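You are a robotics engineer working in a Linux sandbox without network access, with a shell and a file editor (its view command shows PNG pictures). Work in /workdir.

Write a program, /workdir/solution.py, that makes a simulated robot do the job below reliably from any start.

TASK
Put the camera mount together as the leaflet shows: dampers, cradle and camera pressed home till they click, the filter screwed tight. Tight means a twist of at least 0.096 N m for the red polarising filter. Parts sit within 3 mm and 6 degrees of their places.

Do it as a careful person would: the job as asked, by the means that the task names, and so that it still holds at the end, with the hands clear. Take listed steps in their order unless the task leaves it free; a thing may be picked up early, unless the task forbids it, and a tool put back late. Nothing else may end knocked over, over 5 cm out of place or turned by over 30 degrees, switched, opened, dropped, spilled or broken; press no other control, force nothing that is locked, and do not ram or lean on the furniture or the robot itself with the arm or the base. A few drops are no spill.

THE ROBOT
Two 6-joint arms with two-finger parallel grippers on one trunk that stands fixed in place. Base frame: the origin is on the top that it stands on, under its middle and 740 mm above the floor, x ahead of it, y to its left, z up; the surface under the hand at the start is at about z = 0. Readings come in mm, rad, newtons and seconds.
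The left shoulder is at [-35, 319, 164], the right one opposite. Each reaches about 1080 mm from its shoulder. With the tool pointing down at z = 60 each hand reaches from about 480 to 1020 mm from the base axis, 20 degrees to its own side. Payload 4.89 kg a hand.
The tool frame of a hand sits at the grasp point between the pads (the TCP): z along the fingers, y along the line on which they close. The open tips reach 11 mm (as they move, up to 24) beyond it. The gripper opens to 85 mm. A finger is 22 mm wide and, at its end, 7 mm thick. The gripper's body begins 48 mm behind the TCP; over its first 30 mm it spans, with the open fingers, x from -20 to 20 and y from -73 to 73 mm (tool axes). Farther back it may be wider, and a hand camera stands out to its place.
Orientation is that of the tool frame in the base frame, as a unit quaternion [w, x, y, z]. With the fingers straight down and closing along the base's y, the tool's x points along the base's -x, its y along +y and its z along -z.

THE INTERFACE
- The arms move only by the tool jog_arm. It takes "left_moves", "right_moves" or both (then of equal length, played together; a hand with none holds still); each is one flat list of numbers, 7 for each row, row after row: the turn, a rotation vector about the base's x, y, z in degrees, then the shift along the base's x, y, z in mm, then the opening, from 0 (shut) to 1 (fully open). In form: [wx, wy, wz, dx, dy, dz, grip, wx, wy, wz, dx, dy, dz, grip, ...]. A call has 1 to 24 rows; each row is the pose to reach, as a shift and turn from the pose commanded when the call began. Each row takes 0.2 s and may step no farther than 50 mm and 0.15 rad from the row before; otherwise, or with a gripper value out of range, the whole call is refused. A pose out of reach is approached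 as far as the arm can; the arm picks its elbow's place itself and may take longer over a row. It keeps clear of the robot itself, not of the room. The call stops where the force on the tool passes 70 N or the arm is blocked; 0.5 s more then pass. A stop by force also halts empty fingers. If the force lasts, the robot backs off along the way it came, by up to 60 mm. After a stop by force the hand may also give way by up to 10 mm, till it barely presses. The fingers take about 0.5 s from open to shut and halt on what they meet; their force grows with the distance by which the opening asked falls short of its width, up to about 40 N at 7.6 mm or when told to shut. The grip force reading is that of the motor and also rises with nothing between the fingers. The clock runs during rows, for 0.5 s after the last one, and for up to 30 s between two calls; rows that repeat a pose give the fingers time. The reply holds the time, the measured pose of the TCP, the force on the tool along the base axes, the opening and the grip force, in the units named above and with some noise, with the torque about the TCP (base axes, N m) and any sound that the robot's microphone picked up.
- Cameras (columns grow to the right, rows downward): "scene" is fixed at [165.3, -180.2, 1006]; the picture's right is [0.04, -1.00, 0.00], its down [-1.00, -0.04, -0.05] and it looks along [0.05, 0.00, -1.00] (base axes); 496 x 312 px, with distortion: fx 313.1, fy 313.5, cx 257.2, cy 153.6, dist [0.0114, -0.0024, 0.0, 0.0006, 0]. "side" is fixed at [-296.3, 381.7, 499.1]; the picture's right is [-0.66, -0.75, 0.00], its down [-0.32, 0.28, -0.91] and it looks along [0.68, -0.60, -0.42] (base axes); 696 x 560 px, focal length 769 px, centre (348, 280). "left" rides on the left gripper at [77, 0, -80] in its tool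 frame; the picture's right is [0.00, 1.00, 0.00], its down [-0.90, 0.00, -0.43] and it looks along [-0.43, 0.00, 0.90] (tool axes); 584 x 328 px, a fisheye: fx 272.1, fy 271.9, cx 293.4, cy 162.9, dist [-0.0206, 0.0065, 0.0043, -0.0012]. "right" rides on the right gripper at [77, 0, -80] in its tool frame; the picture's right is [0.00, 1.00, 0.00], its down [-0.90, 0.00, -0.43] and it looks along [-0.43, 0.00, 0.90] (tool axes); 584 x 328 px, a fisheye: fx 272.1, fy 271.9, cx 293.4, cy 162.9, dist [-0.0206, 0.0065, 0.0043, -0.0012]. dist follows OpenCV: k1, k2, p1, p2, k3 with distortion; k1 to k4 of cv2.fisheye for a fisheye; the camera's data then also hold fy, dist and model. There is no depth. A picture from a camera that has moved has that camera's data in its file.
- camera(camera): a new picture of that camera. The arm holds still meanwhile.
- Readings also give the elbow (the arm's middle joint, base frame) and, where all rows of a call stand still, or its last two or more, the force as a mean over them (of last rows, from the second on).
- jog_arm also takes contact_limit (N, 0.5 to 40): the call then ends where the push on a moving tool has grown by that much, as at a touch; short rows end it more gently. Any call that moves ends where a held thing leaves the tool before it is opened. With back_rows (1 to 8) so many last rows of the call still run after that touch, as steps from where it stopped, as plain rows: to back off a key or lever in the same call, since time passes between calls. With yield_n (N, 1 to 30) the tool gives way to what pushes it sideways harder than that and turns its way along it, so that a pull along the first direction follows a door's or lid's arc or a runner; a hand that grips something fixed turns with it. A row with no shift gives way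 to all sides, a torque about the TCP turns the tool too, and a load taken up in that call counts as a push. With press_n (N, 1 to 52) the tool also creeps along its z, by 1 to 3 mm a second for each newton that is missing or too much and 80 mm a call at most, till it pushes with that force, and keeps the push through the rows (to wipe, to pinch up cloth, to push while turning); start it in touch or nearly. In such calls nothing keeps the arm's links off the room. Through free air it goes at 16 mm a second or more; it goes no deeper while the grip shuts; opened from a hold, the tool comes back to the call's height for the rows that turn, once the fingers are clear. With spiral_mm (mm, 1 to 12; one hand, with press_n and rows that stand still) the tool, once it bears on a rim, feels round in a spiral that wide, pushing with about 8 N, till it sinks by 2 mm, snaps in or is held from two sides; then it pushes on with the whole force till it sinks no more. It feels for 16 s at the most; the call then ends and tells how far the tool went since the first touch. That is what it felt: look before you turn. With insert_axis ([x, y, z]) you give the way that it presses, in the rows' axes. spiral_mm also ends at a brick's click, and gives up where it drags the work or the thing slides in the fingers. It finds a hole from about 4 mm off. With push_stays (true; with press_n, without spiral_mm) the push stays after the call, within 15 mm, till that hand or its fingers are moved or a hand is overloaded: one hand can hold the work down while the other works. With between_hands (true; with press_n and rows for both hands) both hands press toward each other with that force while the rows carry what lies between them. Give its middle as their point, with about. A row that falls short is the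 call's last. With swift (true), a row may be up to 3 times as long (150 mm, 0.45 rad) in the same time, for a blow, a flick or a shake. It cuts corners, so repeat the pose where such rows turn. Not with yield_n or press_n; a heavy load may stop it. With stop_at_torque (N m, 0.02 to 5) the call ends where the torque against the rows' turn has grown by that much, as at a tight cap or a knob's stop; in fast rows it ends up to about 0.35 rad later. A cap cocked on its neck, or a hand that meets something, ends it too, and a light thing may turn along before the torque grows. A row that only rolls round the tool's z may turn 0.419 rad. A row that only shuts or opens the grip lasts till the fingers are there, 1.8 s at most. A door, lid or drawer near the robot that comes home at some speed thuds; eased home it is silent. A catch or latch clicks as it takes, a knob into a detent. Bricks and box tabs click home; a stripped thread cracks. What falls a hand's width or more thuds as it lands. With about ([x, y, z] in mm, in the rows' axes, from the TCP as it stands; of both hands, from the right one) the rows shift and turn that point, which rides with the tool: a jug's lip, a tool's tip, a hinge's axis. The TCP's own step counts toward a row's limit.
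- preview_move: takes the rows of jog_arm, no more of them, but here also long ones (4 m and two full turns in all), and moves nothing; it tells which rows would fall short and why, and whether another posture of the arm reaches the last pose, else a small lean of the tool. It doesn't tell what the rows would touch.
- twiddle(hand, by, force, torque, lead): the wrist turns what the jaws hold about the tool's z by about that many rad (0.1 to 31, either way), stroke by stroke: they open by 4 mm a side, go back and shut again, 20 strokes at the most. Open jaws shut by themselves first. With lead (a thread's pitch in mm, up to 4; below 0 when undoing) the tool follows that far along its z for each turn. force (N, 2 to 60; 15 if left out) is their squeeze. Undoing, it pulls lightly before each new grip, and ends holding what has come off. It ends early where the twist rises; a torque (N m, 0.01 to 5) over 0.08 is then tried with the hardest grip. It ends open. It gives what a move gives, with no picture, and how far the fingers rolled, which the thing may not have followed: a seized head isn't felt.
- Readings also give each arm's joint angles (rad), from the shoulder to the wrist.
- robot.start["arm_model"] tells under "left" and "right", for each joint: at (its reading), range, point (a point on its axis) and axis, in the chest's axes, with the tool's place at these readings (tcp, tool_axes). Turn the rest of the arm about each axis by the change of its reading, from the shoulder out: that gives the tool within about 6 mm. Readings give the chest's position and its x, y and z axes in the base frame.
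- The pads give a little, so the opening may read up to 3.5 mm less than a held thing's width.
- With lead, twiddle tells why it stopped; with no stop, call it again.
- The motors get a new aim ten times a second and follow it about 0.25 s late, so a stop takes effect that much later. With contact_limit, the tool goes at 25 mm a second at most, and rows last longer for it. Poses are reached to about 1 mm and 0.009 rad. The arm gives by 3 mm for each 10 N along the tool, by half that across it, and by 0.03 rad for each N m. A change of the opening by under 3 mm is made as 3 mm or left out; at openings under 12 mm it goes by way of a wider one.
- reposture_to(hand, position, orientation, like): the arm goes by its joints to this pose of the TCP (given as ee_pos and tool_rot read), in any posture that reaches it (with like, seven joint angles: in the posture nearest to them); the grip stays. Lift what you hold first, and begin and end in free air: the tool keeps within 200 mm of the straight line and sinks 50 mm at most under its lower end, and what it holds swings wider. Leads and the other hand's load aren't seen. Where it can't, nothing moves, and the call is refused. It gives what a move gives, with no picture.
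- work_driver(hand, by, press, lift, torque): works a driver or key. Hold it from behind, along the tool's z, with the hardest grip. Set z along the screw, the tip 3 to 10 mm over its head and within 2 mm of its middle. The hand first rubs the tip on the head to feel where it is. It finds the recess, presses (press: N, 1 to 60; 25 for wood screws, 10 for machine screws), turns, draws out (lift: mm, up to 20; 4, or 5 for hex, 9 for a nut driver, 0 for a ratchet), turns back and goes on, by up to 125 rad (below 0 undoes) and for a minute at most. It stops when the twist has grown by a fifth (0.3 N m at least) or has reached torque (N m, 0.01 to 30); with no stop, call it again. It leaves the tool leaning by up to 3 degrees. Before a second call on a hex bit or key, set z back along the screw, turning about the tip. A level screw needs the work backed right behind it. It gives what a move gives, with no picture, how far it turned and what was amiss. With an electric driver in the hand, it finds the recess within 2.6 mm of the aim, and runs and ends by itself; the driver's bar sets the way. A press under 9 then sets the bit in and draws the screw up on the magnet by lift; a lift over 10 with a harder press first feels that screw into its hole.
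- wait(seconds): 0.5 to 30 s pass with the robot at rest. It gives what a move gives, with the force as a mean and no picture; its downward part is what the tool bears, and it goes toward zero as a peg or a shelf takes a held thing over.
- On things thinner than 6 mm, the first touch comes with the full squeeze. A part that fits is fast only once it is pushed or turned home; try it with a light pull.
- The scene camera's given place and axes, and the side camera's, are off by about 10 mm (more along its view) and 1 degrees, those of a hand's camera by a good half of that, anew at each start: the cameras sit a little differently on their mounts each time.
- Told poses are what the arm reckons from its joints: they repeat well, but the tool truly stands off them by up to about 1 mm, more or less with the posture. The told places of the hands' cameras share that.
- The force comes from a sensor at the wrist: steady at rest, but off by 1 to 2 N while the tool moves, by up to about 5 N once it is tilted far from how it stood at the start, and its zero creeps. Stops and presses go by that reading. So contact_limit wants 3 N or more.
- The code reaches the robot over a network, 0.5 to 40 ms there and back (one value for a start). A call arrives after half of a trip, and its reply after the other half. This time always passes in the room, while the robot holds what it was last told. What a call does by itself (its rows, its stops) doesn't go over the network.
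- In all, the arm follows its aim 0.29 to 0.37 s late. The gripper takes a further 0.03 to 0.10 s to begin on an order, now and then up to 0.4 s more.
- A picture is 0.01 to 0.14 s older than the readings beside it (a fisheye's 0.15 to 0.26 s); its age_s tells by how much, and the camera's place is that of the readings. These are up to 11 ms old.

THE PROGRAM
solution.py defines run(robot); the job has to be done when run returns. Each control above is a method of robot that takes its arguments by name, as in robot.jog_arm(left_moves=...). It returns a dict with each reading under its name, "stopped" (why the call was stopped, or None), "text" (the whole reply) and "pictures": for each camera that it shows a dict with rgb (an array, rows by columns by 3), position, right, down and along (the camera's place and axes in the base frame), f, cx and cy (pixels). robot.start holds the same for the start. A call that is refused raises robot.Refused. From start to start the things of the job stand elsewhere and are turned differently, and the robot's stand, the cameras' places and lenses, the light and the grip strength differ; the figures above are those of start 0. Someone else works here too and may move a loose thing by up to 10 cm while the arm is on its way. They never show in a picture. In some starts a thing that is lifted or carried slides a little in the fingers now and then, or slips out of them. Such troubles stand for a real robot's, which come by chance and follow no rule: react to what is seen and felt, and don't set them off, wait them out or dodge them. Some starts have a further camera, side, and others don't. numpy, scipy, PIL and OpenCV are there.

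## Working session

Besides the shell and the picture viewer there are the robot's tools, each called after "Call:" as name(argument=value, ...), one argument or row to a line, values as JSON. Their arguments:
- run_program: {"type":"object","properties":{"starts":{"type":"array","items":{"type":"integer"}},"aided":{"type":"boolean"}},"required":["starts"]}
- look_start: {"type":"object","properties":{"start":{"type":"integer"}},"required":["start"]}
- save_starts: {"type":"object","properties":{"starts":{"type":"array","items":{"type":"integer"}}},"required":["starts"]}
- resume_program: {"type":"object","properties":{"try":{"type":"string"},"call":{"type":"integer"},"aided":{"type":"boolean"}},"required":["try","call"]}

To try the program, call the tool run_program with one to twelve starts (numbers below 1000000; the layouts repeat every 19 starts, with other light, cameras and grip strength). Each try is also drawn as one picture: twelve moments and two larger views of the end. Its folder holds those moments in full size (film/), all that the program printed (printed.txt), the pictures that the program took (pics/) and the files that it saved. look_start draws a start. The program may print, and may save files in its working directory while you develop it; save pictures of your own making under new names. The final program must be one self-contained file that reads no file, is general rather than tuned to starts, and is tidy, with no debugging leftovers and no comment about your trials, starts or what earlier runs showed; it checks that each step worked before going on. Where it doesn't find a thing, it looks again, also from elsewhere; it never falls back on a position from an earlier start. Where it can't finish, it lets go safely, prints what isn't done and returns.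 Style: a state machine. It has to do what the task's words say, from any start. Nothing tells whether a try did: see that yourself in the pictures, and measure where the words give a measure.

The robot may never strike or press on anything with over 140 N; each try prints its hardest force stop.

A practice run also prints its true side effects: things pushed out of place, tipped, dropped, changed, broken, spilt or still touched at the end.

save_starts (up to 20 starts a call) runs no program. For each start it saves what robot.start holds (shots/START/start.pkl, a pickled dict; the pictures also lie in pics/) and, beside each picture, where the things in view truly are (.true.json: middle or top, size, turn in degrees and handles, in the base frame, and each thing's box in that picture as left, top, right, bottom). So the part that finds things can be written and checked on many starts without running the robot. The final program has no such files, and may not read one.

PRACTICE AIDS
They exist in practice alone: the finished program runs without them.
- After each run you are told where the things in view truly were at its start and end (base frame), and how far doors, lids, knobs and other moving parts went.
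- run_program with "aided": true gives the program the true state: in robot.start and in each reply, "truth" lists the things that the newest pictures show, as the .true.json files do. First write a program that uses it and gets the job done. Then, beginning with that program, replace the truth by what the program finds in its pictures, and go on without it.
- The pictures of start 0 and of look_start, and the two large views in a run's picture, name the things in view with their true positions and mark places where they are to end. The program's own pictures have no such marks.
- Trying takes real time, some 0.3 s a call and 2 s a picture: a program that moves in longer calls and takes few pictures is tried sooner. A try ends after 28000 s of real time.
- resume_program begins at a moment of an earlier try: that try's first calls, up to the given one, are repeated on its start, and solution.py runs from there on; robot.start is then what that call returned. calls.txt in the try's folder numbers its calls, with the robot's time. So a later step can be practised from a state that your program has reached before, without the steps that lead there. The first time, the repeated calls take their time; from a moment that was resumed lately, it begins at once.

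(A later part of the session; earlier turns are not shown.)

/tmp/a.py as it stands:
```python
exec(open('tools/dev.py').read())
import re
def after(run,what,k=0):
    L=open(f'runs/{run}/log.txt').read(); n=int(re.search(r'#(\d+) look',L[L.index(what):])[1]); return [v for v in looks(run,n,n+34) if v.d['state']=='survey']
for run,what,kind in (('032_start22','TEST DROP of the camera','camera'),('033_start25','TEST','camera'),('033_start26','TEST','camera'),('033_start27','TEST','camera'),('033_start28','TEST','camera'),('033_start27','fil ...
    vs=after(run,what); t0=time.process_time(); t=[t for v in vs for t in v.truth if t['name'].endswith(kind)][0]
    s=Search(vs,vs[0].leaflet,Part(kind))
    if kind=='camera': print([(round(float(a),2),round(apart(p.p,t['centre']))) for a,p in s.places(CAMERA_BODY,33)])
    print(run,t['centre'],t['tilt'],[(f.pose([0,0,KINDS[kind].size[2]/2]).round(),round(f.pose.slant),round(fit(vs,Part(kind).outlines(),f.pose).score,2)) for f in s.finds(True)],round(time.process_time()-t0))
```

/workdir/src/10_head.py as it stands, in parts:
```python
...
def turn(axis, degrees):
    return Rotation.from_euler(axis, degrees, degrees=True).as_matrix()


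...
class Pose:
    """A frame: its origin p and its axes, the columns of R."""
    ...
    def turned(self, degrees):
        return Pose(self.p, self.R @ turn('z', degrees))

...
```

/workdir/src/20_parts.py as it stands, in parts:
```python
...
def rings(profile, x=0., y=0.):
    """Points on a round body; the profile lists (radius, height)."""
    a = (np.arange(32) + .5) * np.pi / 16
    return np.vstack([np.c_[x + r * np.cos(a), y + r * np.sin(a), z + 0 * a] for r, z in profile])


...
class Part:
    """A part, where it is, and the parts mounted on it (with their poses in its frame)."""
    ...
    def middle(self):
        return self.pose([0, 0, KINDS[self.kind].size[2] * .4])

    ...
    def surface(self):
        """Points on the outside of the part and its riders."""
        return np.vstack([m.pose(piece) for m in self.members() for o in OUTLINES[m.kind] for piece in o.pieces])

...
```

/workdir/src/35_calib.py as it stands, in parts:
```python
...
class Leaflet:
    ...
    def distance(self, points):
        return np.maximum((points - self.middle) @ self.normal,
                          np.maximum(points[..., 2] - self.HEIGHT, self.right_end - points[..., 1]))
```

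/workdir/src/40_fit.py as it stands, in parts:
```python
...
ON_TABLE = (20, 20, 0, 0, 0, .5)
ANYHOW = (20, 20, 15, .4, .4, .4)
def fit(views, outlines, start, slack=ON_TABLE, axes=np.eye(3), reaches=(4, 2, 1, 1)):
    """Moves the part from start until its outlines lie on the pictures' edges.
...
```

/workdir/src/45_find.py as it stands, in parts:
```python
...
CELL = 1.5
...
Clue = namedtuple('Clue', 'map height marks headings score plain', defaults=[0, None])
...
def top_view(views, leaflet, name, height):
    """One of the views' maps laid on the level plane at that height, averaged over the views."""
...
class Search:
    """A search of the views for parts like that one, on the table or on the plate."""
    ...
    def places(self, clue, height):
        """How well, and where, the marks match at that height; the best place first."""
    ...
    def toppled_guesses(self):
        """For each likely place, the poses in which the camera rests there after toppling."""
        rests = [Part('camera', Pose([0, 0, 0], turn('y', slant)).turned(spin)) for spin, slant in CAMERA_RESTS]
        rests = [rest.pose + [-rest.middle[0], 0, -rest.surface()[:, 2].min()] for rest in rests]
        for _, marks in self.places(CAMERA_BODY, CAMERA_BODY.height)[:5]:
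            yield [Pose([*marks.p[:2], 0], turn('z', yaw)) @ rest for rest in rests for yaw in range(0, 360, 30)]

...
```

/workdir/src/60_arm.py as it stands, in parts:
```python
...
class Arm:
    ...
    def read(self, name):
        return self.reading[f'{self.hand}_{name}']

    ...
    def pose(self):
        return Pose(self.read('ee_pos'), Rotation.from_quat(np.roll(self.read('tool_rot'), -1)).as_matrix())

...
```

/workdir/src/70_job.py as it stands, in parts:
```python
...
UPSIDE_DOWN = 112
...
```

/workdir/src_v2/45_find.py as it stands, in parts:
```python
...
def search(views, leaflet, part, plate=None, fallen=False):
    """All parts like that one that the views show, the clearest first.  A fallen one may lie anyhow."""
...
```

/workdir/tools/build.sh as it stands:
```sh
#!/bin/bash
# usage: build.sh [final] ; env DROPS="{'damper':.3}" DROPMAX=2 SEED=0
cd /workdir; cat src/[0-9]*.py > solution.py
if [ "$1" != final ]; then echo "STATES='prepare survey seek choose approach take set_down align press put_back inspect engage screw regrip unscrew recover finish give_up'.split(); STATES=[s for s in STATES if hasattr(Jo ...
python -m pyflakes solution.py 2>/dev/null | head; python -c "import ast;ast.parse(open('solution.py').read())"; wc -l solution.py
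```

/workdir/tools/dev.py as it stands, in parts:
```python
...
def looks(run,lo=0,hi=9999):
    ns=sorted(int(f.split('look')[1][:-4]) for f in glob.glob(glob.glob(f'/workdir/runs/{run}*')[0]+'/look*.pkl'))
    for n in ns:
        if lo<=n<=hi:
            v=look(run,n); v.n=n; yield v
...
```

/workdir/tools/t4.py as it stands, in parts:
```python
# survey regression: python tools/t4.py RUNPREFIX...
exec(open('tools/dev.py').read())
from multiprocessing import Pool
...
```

```bash
cd /workdir && cat > /tmp/e.py <<'E'
import sys; sys.path.insert(0,'tools'); from sub import sub
sub('''# A toppled camera may hide its lens.  It then shows by its body's edges, resting at one of these (spin, slant).
CAMERA_BODY = Clue('creased', 33, [rings([(32, 0)])], [0])
CAMERA_RESTS = [(0, 90), (90, 90), (0, 137), (0, 180)]
''','''# A toppled part is a mere blob: its map, height and radius, and the ways in which it can rest (spin, slant).
TOPPLED = {'camera': ('creased', 33, 18, [(0, 90), (90, 90), (0, 137), (0, 180)]), 'filter': ('red', 20, 8, [(0, 90)])}
''','defaults=[0, None]','defaults=[None]','''    def places(self, clue, height):
        """How well, and where, the marks match at that height; the best place first."""
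''','''    def places(self, height):
        """How well, and where, the marks match at that height; the best place first."""
        clue = self.clue
''','self.places(self.clue, self.height)','self.places(self.height)','self.places(self.clue, height)','self.places(height)',
'''        peaks = np.argwhere((best == cv2.dilate(best, np.ones((15, 15), np.uint8))) & (best > .2))
        peaks, which = sorted(map(tuple, peaks), key=lambda at: -best[at])[:8], np.argmax(matches, 0)
        return [(best[at], Pose(plane[at], turn('z', clue.headings[which[at]]))) for at in peaks]
''','''        which = np.argmax(matches, 0)
        return [(best[at], Pose(plane[at], turn('z', clue.headings[which[at]]))) for at in peaks(best, .2)]
''','''def distinct(things''','''def peaks(image, least):
    """The image's highest peaks, the highest first."""
    tops = np.argwhere((image == cv2.dilate(image, np.ones((15, 15), np.uint8))) & (image > least))
    return sorted(map(tuple, tops), key=lambda at: -image[at])[:8]


def distinct(things''','''        """For each likely place, the poses in which the camera rests there after toppling."""
        rests = [Part('camera', Pose([0, 0, 0], turn('y', slant)).turned(spin)) for spin, slant in CAMERA_RESTS]
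        rests = [rest.pose + [-rest.middle[0], 0, -rest.surface()[:, 2].min()] for rest in rests]
        for _, marks in self.places(CAMERA_BODY, CAMERA_BODY.height)[:5]:
            yield [Pose([*marks.p[:2], 0], turn('z', yaw)) @ rest for rest in rests for yaw in range(0, 360, 30)]
''','''        """For each likely place, the poses in which the part rests there after toppling."""
        name, height, radius, rests = TOPPLED[self.part.kind]
        rests = [Part(self.part.kind, Pose([0, 0, 0], turn('y', slant)).turned(spin)) for spin, slant in rests]
        rests = [rest.pose + [-rest.middle[0], 0, -rest.surface()[:, 2].min()] for rest in rests]
        image, plane = top_view(self.views, self.leaflet, name, height)
        blob, around = (cv2.GaussianBlur(image, (0, 0), size * radius / CELL) for size in (1, 2.5))
        for at in peaks((blob - around) * self.on_table, .02):
            yield [Pose([*plane[at][:2], 0], turn('z', yaw)) @ rest for rest in rests for yaw in range(0, 360, 30)]
''','''        if fallen and self.part.kind == 'camera':
            guesses += [(starts, ANYHOW, (12, 8, 5, 3), .9) for starts in self.toppled_guesses()]
''','''        if fallen and self.part.kind in TOPPLED:
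            guesses += [(starts, ON_TABLE, (12, 7, 3), 1) for starts in self.toppled_guesses()]
''','''            best = max((fit(views, outlines, f.pose, slack) for f in rough[:3]), key=lambda f: f.evidence)
''','''            slack = ANYHOW if rough[0].pose.slant > UPSIDE_DOWN else slack
            best = max((fit(views, outlines, f.pose, slack) for f in rough[:3]), key=lambda f: f.evidence)
''','''UPSIDE_DOWN = 112
''','','''FLIPPED = Pose(''','''UPSIDE_DOWN = 112                              # the slant from which a part counts as that
FLIPPED = Pose(''')
E
python /tmp/e.py; sed -i "s/    if kind=='camera': print.*/    print([round(apart(g[0]([0,0,18 if kind=='camera' else 5]),t['centre'])) for g in s.toppled_guesses()])/" /tmp/a.py; python /tmp/a.py
```

```text
[416, 402, 296, 390, 632, 202, 148, 312]
032_start22 [312.0, -340.0, 25.0] 137 [] 24
[196, 336, 310, 216, 506, 138, 134, 29]
033_start25 [277.0, -69.0, 25.0] 137 [] 22
[223, 165, 242, 331, 422, 253, 314, 228]
033_start26 [288.0, -99.0, 26.0] 146 [] 22
[240, 407, 392, 99, 192, 167, 338, 230]
033_start27 [325.0, -35.0, 29.0] 90 [(array([325., -36.,  29.]), 92, np.float64(0.71))] 23
[187, 326, 215, 511, 298, 380, 38, 149]
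033_start28 [268.0, -75.0, 29.0] 90 [(array([270., -74.,  29.]), 92, np.float64(0.68))] 22
[1, 506, 519, 446, 466, 441, 505]
033_start27 [332.0, -330.0, 16.0] 90 [(array([ 331., -331.,   17.]), 90, np.float64(0.76)), (array([270., 167.,  17.]), 90, np.float64(0.43))] 7
```

```bash
cd /workdir && cat > /tmp/b.py <<'E'
exec(open('tools/dev.py').read())
import re
def after(run,what,k=0):
    L=open(f'runs/{run}/log.txt').read(); n=int(re.search(r'#(\d+) look',L[L.index(what):])[1]); return [v for v in looks(run,n,n+34) if v.d['state']=='survey']
cols=[]
for run,what,kind in (('032_start22','TEST DROP of the camera','camera'),('033_start25','TEST','camera'),('033_start26','TEST','camera')):
    vs=after(run,what); s=Search(vs,vs[0].leaflet,Part(kind))
    cols.append(np.vstack([np.uint8(255*np.clip(2*top_view(vs,s.leaflet,'creased',33)[0],0,1)),cv2.resize(np.uint8(255*vs[1].mask['creased']),(400,225))]))
cv2.imwrite('v/a.png',np.hstack(cols)); print(vs[0].channel['light'].dtype)
E
python /tmp/b.py
```

```text
float32
```

View /workdir/v/a.png

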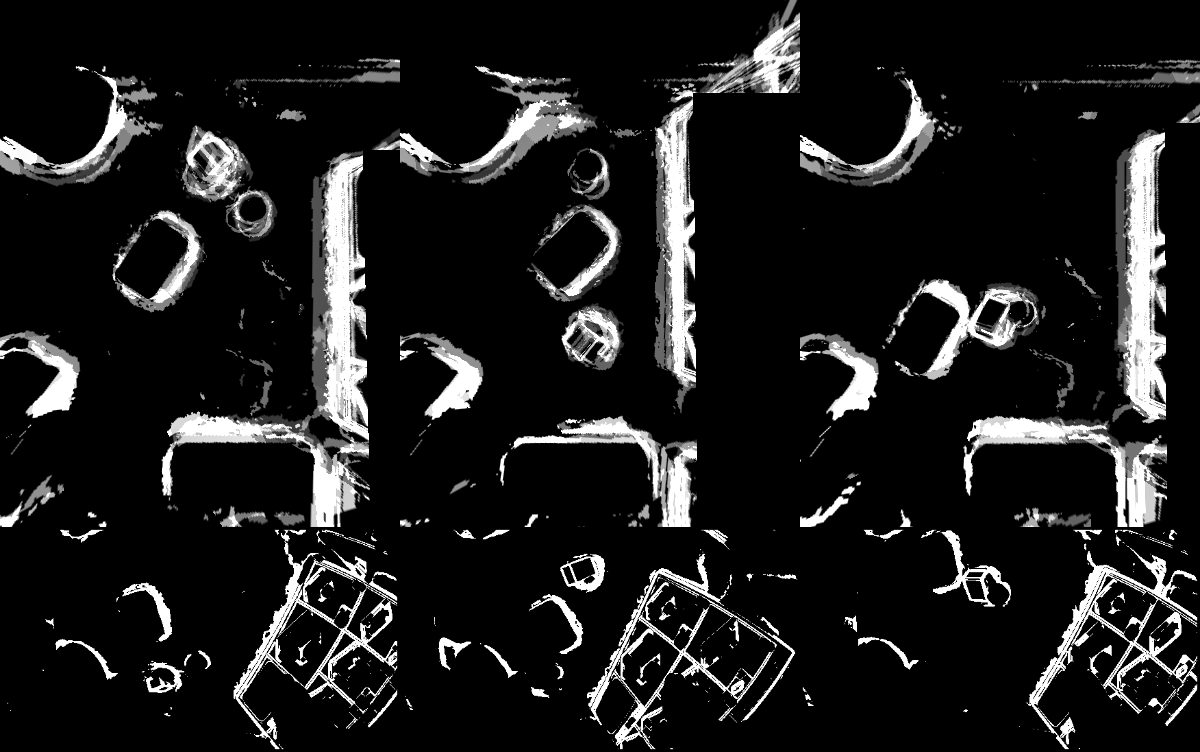

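```bash
cd /workdir && cat > /tmp/e.py <<'E'
import sys; sys.path.insert(0,'tools'); from sub import sub
sub('''        steep = gaussian_gradient_magnitude(self.channel['light'], 1) > .08
        self.mask['creased'] = steep & binary_erosion(self.mask['table'], iterations=4)
''','''        fine, coarse = (gaussian_gradient_magnitude(self.channel['light'], size) for size in (1, 3))
        self.mask['creased'] = (fine - coarse > .03) & binary_erosion(self.mask['table'], iterations=4)
''','''        blob, around = (''','''        image = np.minimum(image, .25) * (self.leaflet.distance(plane) > 25)
        blob, around = (''','peaks((blob - around) * self.on_table, .02)','peaks((blob - around) * self.on_table, .01)')
E
python /tmp/e.py; python /tmp/a.py; python /tmp/b.py
```

```text
[17, 196, 291, 497, 393, 316, 224, 381]
032_start22 [312.0, -340.0, 25.0] 137 [(array([ 313., -340.,   25.]), 137, np.float64(0.77))] 24
[513, 9, 183, 324, 130, 226, 162, 231]
033_start25 [277.0, -69.0, 25.0] 137 [(array([275., -70.,  25.]), 133, np.float64(0.74))] 22
[234, 316, 218, 237, 297, 19, 86, 205]
033_start26 [288.0, -99.0, 26.0] 146 [(array([288., -97.,  24.]), 144, np.float64(0.7))] 23
[315, 194, 167, 233, 26, 166, 201, 230]
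033_start27 [325.0, -35.0, 29.0] 90 [(array([325., -36.,  28.]), 90, np.float64(0.71))] 24
[507, 37, 290, 242, 97, 173, 158, 253]
033_start28 [268.0, -75.0, 29.0] 90 [(array([270., -74.,  29.]), 92, np.float64(0.68))] 23
[1, 441, 523, 508, 458, 437, 436, 510]
033_start27 [332.0, -330.0, 16.0] 90 [(array([ 331., -331.,   17.]), 90, np.float64(0.76)), (array([270., 167.,  17.]), 90, np.float64(0.43))] 7
float32
```

```bash
cd /workdir && cat > /tmp/e.py <<'E'
import sys; sys.path.insert(0,'tools'); from sub import sub
sub('def peaks(image, least):','def peaks(image, least, count):','-image[at])[:8]','-image[at])[:count]','peaks(best, .2)','peaks(best, .2, 8)','self.on_table, .01)','self.on_table, .01, 14)','(12, 7, 3), 1)','(12, 7, 3), .9)')
E
python /tmp/e.py;  DROPS="{'camera':1,'filter':1}" DROPMAX=1 SEED=1 TOPPLE="-70,-80,-60" tools/build.sh
```

```text
1629 solution.py
```

Call:
run_program(
  starts=[26,29,30,31],
  aided=true,
)

```text
start 26: the program ran to its end; ended at 1822 s after 1170 calls; force stops 0; side effects: none; picture: runs/034_start26/film.png
truly, at the start (base frame, mm): mount plate middle [181.0, -79.0, 8.0], turned -59.0 degrees; blue rubber damper middle [418.0, -251.0, 8.0], turned 138.0 degrees; blue rubber damper middle [270.0, -256.0, 8.0], turned -155.0 degrees; blue rubber damper middle [353.0, -364.0, 8.0], turned -173.0 degrees; blue rubber damper middle [452.0, -199.0, 8.0], turned -153.0 degrees; orange camera cradle middle [401.0, -2.0, 7.0], turned 60.0 degrees; white survey camera middle [344.0, -272.0, 23.0], turned -118.0 degrees; red polarising filter middle [328.0, -110.0, 6.0], turned 60.0 degrees; camera mount leaflet middle [632.0, -170.0, 133.0], turned -90.0 degrees; scrap tray middle [368.0, 150.0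, 12.0], turned 0.0 degrees
truly, at the end (base frame, mm): mount plate middle [186.0, -77.0, 8.0], turned -54.0 degrees; blue rubber damper middle [193.0, -123.0, 22.0], turned 40.0 degrees; blue rubber damper middle [145.0, -56.0, 22.0], turned 78.0 degrees; blue rubber damper middle [227.0, -98.0, 22.0], turned -144.0 degrees; blue rubber damper middle [179.0, -32.0, 22.0], turned 20.0 degrees; orange camera cradle middle [186.0, -77.0, 34.0], turned 126.0 degrees; white survey camera middle [186.0, -77.0, 53.0], turned -54.0 degrees; red polarising filter middle [186.0, -77.0, 78.0], turned 12.0 degrees; camera mount leaflet middle [632.0, -170.0, 133.0], turned -90.0 degrees; scrap tray middle [368.0, 150.0, 12.0], turned 0.0 degrees
Trouble: TEST TOPPLE -70.0 of the camera
Trouble: the camera is nowhere to be seen
Trouble: the camera is nowhere to be seen
Trouble: the camera is nowhere to be seen
Trouble: the camera is nowhere to be seen
Trouble: the camera is nowhere to be seen
Trouble: TEST TOPPLE -80.0 of the filter
The camera mount is put together.

start 29: the program ran to its end; ended at 445 s after 315 calls; force stops 0; side effects: none; picture: runs/034_start29/film.png
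truly, at the start (base frame, mm): mount plate middle [361.0, -113.0, 8.0], turned 126.0 degrees; blue rubber damper middle [363.0, 25.0, 8.0], turned -86.0 degrees; blue rubber damper middle [156.0, 8.0, 8.0], turned 129.0 degrees; blue rubber damper middle [487.0, -306.0, 8.0], turned -176.0 degrees; blue rubber damper middle [419.0, 21.0, 8.0], turned 22.0 degrees; orange camera cradle middle [374.0, -366.0, 7.0], turned -114.0 degrees; white survey camera middle [174.0, -64.0, 23.0], turned 84.0 degrees; red polarising filter middle [194.0, -237.0, 6.0], turned 64.0 degrees; camera mount leaflet middle [633.0, -161.0, 133.0], turned -90.0 degrees; thruster leaflet middle [632.0, 350.0, 133.0], turned -90.0 degrees; scrap tray middle [368.0, 150.0, 12.0], turned 0.0 degrees; yellow spinner cone middle [338.0, 350.0, 116.0], turned -90.0 degrees; knurled propeller nut middle [338.0, 350.0, 96.0], turned -90.0 degrees; blue clamp washer middle [338.0, 350.0, 85.0], turned -90.0 degrees; new propeller middle [338.0, 350.0, 76.0], turned -90.0 degrees
truly, at the end (base frame, mm): mount plate middle [361.0, -113.0, 8.0], turned 126.0 degrees; blue rubber damper middle [320.0, -92.0, 22.0], turned -175.0 degrees; blue rubber damper middle [408.0, -182.0, 13.0], turned 102.0 degrees; blue rubber damper middle [402.0, -134.0, 22.0], turned -90.0 degrees; blue rubber damper middle [354.0, -68.0, 22.0], turned 124.0 degrees; orange camera cradle middle [374.0, -366.0, 7.0], turned -114.0 degrees; white survey camera middle [174.0, -64.0, 23.0], turned 84.0 degrees; red polarising filter middle [194.0, -237.0, 6.0], turned 64.0 degrees; camera mount leaflet middle [633.0, -161.0, 133.0], turned -90.0 degrees; scrap tray middle [368.0, 150.0, 12.0], turned 0.0 degrees
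Trouble: something is in the way under the damper
Trouble: something is in the way under the damper
Trouble: something is in the way under the damper
Trouble: something is in the way under the damper
Trouble: something is in the way under the damper
Trouble: something is in the way under the damper
Trouble: something is in the way under the damper
Trouble: something is in the way under the damper
Trouble: something is in the way under the damper
Trouble: something is in the way under the damper
Trouble: there is no free spot for the damper
Trouble: there is no free spot for the damper
Trouble: there is no free spot for the damper
Trouble: there is no free spot for the damper
Not done: mounting a damper, mounting a cradle, mounting a camera, mounting a filter

start 30: the program ran to its end; ended at 714 s after 503 calls; force stops 0; side effects: none; picture: runs/034_start30/film.png
truly, at the start (base frame, mm): mount plate middle [238.0, -170.0, 8.0], turned -90.0 degrees; blue rubber damper middle [134.0, -145.0, 8.0], turned -142.0 degrees; blue rubber damper middle [172.0, 20.0, 8.0], turned -171.0 degrees; blue rubber damper middle [100.0, -205.0, 8.0], turned -57.0 degrees; blue rubber damper middle [243.0, -302.0, 8.0], turned 96.0 degrees; orange camera cradle middle [358.0, 14.0, 7.0], turned 106.0 degrees; white survey camera middle [343.0, -162.0, 23.0], turned 141.0 degrees; red polarising filter middle [337.0, -389.0, 6.0], turned -151.0 degrees; camera mount leaflet middle [525.0, -142.0, 133.0], turned -92.0 degrees; scrap tray middle [268.0, 150.0, 12.0], turned 0.0 degrees; thruster leaflet middle [532.0, 350.0, 133.0], turned -90.0 degrees
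truly, at the end (base frame, mm): mount plate middle [244.0, -174.0, 8.0], turned -100.0 degrees; blue rubber damper middle [231.0, -130.0, 22.0], turned 92.0 degrees; blue rubber damper middle [216.0, -211.0, 22.0], turned -129.0 degrees; blue rubber damper middle [258.0, -218.0, 22.0], turned -49.0 degrees; blue rubber damper middle [272.0, -137.0, 22.0], turned 172.0 degrees; orange camera cradle middle [244.0, -174.0, 34.0], turned -100.0 degrees; white survey camera middle [244.0, -174.0, 53.0], turned 80.0 degrees; red polarising filter middle [244.0, -174.0, 78.0], turned -121.0 degrees; camera mount leaflet middle [525.0, -142.0, 133.0], turned -92.0 degrees; scrap tray middle [268.0, 150.0, 12.0], turned 0.0 degrees
Trouble: the camera slipped out of the fingers
The camera mount is put together.

start 31: the program ran to its end; ended at 915 s after 588 calls; force stops 0; side effects: none; picture: runs/034_start31/film.png
truly, at the start (base frame, mm): mount plate middle [346.0, -107.0, 8.0], turned 178.0 degrees; blue rubber damper middle [56.0, -264.0, 8.0], turned 24.0 degrees; blue rubber damper middle [57.0, -127.0, 8.0], turned -146.0 degrees; blue rubber damper middle [170.0, -277.0, 8.0], turned -155.0 degrees; blue rubber damper middle [286.0, -176.0, 8.0], turned -117.0 degrees; orange camera cradle middle [162.0, -153.0, 7.0], turned -35.0 degrees; white survey camera middle [249.0, -310.0, 23.0], turned 157.0 degrees; red polarising filter middle [225.0, -385.0, 6.0], turned -128.0 degrees; camera mount leaflet middle [524.0, -179.0, 133.0], turned -90.0 degrees; scrap tray middle [268.0, 150.0, 12.0], turned 0.0 degrees
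truly, at the end (base frame, mm): mount plate middle [349.0, -108.0, 8.0], turned -180.0 degrees; blue rubber damper middle [308.0, -87.0, 22.0], turned -10.0 degrees; blue rubber damper middle [308.0, -129.0, 22.0], turned -136.0 degrees; blue rubber damper middle [390.0, -128.0, 22.0], turned -111.0 degrees; blue rubber damper middle [390.0, -86.0, 22.0], turned 12.0 degrees; orange camera cradle middle [349.0, -108.0, 34.0], turned -179.0 degrees; white survey camera middle [349.0, -108.0, 53.0], turned -179.0 degrees; red polarising filter middle [349.0, -108.0, 78.0], turned -32.0 degrees; camera mount leaflet middle [524.0, -179.0, 133.0], turned -90.0 degrees; scrap tray middle [268.0, 150.0, 12.0], turned 0.0 degrees
Trouble: TEST TOPPLE -60.0 of the camera
Trouble: TEST TOPPLE -60.0 of the filter
The camera mount is put together.
```

```bash
cd /workdir && grep -n -B22 -m1 'in the way' runs/034_start29/log.txt | cut -c1-220; grep -A16 -m1 'in the way' runs/034_start29/log.txt | cut -c1-220; awk '/TEST/{f=1} f' runs/034_start26/log.txt | grep 'grasp\|!!\|stock\|examined' | cut -c1-110 | head -34
```

```text
139-   #231 t316.6 l {'contact_limit': 5} [154.3, 11.7, 25.0] 129 aim [154.1, 11.4, 24.9] F [0.4, 0.0, 0.7] Mz 0.02 gap 36.0 0.0 
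140-   #232 look l [154.0, 12.0, 25.0] 129 0
141-      fit take/blue [148.9, 18.4, 8.4] d [-0.2, 0.8, 0.0] w [-0.0, 0.0, -0.2] score 0.83 shown 1.00
142-   #233 t318.3 l {} [154.0, 11.7, 24.1] 129 aim [154.3, 11.7, 25.0] F [0.3, -0.6, -0.1] Mz 0.01 gap 12.7 33.7 
143-   grasp left move 0 0 36
144-set_down damper t319.8 cpu12
145-   #238 t326.6 l {'contact_limit': 3.5} [248.4, -29.3, 24.3] 160 aim [248.2, -29.3, 19.5] F [0.4, 0.1, 0.9] Mz 0.01 gap 12.3 33.7 ['stopped in row 16 (left hand): TOUCH']
146-seek damper t330.1 cpu12
147-   #245 look l [364.0, -113.0, 85.0] 160 0
148-      fit spot/light [362.1, -112.8, 0.0] d [-0.1, -0.2, 0.0] w [0.0, 0.0, -0.0] score 0.74 shown 1.00
149-choose plate t334.8 cpu12
150-approach damper t334.8 cpu12
151-   #250 look l [245.0, -28.0, 79.0] -21 0
152-      fit spot/blue [239.9, -26.7, 9.8] d [-0.4, -0.4, 0.0] w [0.0, 0.0, 0.9] score 0.87 shown 1.00
153-take damper t347.3 cpu13
154-   #255 t351.2 l {'contact_limit': 5} [254.1, -32.4, 26.7] -20 aim [254.7, -32.0, 26.4] F [-1.0, 1.1, -1.0] Mz 0.05 gap 36.4 0.1 
155-   #256 look l [254.0, -32.0, 27.0] -20 20
156-      fit take/blue [239.0, -26.6, 8.4] d [-0.1, -0.2, 0.0] w [0.0, 0.0, -0.8] score 0.86 shown 1.00
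157-   #257 t353.0 l {} [254.1, -32.4, 26.6] -20 aim [254.1, -32.4, 26.7] F [-0.8, 1.1, -0.8] Mz 0.05 gap 12.7 33.2 
158-   grasp left stand 20 -45 36
159-set_down damper t354.4 cpu13
160-   #262 t360.6 l {'contact_limit': 3.5} [239.4, -39.3, 44.1] 40 aim [239.2, -39.0, 19.5] F [2.2, -1.2, -0.5] Mz 0.21 gap 7.2 33.5 ['stopped in row 3 (left hand): TOUCH']
161:  !! Trouble('something is in the way under the damper')
  !! Trouble('something is in the way under the damper')
recover damper t360.6 cpu13
set_down damper t362.4 cpu13
   #267 t367.8 l {'contact_limit': 3.5} [272.4, -123.7, 44.1] 100 aim [272.4, -123.9, 19.5] F [-1.3, 1.8, -2.7] Mz -0.11 gap 7.2 33.8 ['stopped in row 2 (left hand): TOUCH']
  !! Trouble('something is in the way under the damper')
  !! Trouble('something is in the way under the damper')
recover damper t367.8 cpu13
set_down damper t369.7 cpu13
   #272 t374.5 l {'contact_limit': 3.5} [192.4, -144.6, 44.1] 100 aim [192.3, -143.9, 19.5] F [-1.0, 1.2, -2.7] Mz -0.1 gap 7.2 33.5 ['stopped in row 3 (left hand): TOUCH']
  !! Trouble('something is in the way under the damper')
  !! Trouble('something is in the way under the damper')
recover damper t374.5 cpu13
set_down damper t376.4 cpu13
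   #277 t381.2 l {'contact_limit': 3.5} [252.6, -224.2, 44.2] 100 aim [252.3, -223.9, 19.5] F [-0.5, 1.2, -2.1] Mz -0.06 gap 7.2 33.2 ['stopped in row 3 (left hand): TOUCH']
  !! Trouble('something is in the way under the damper')
  !! Trouble('something is in the way under the damper')
recover damper t381.2 cpu13
  !! Trouble('TEST TOPPLE -70.0 of the camera')
   stock pla(181,-79,6/0) fil(328,-109,4/0) {'camera': 1}
  !! Trouble('the camera is nowhere to be seen')
   stock pla(181,-79,6/0) fil(328,-109,4/0) {'camera': 1}
   examined pla(181,-79,6/0)
  !! Trouble('the camera is nowhere to be seen')
   stock pla(182,-79,6/0) fil(328,-109,4/0) {'camera': 1}
   examined pla(182,-79,6/0)
  !! Trouble('the camera is nowhere to be seen')
   stock pla(181,-79,6/0) fil(328,-109,4/0) {'camera': 1}
   examined pla(182,-79,6/0)
  !! Trouble('the camera is nowhere to be seen')
   stock pla(181,-79,6/0) fil(328,-109,4/0) {'camera': 1}
   examined pla(182,-79,6/0)
  !! Trouble('the camera is nowhere to be seen')
   stock pla(182,-79,6/0) fil(328,-109,4/0) cam(273,-194,24/177) 
   examined pla(182,-79,6/0)
   examined cam(265,-188,26/178)
   grasp left stand 30 -60.3423158514417 82
   examined cam(270,-190,18/89)
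   grasp left stand 20 -45 82
   grasp left mount 0 0 64
   grasp left mount 0 0 55
  !! Trouble('TEST TOPPLE -80.0 of the filter')
   stock pla(181,-79,6/0) fil(300,-35,17/89) 
   examined fil(300,-35,17/89)
   grasp left stand 20 -45 55
   grasp left mount 0 0 55
```

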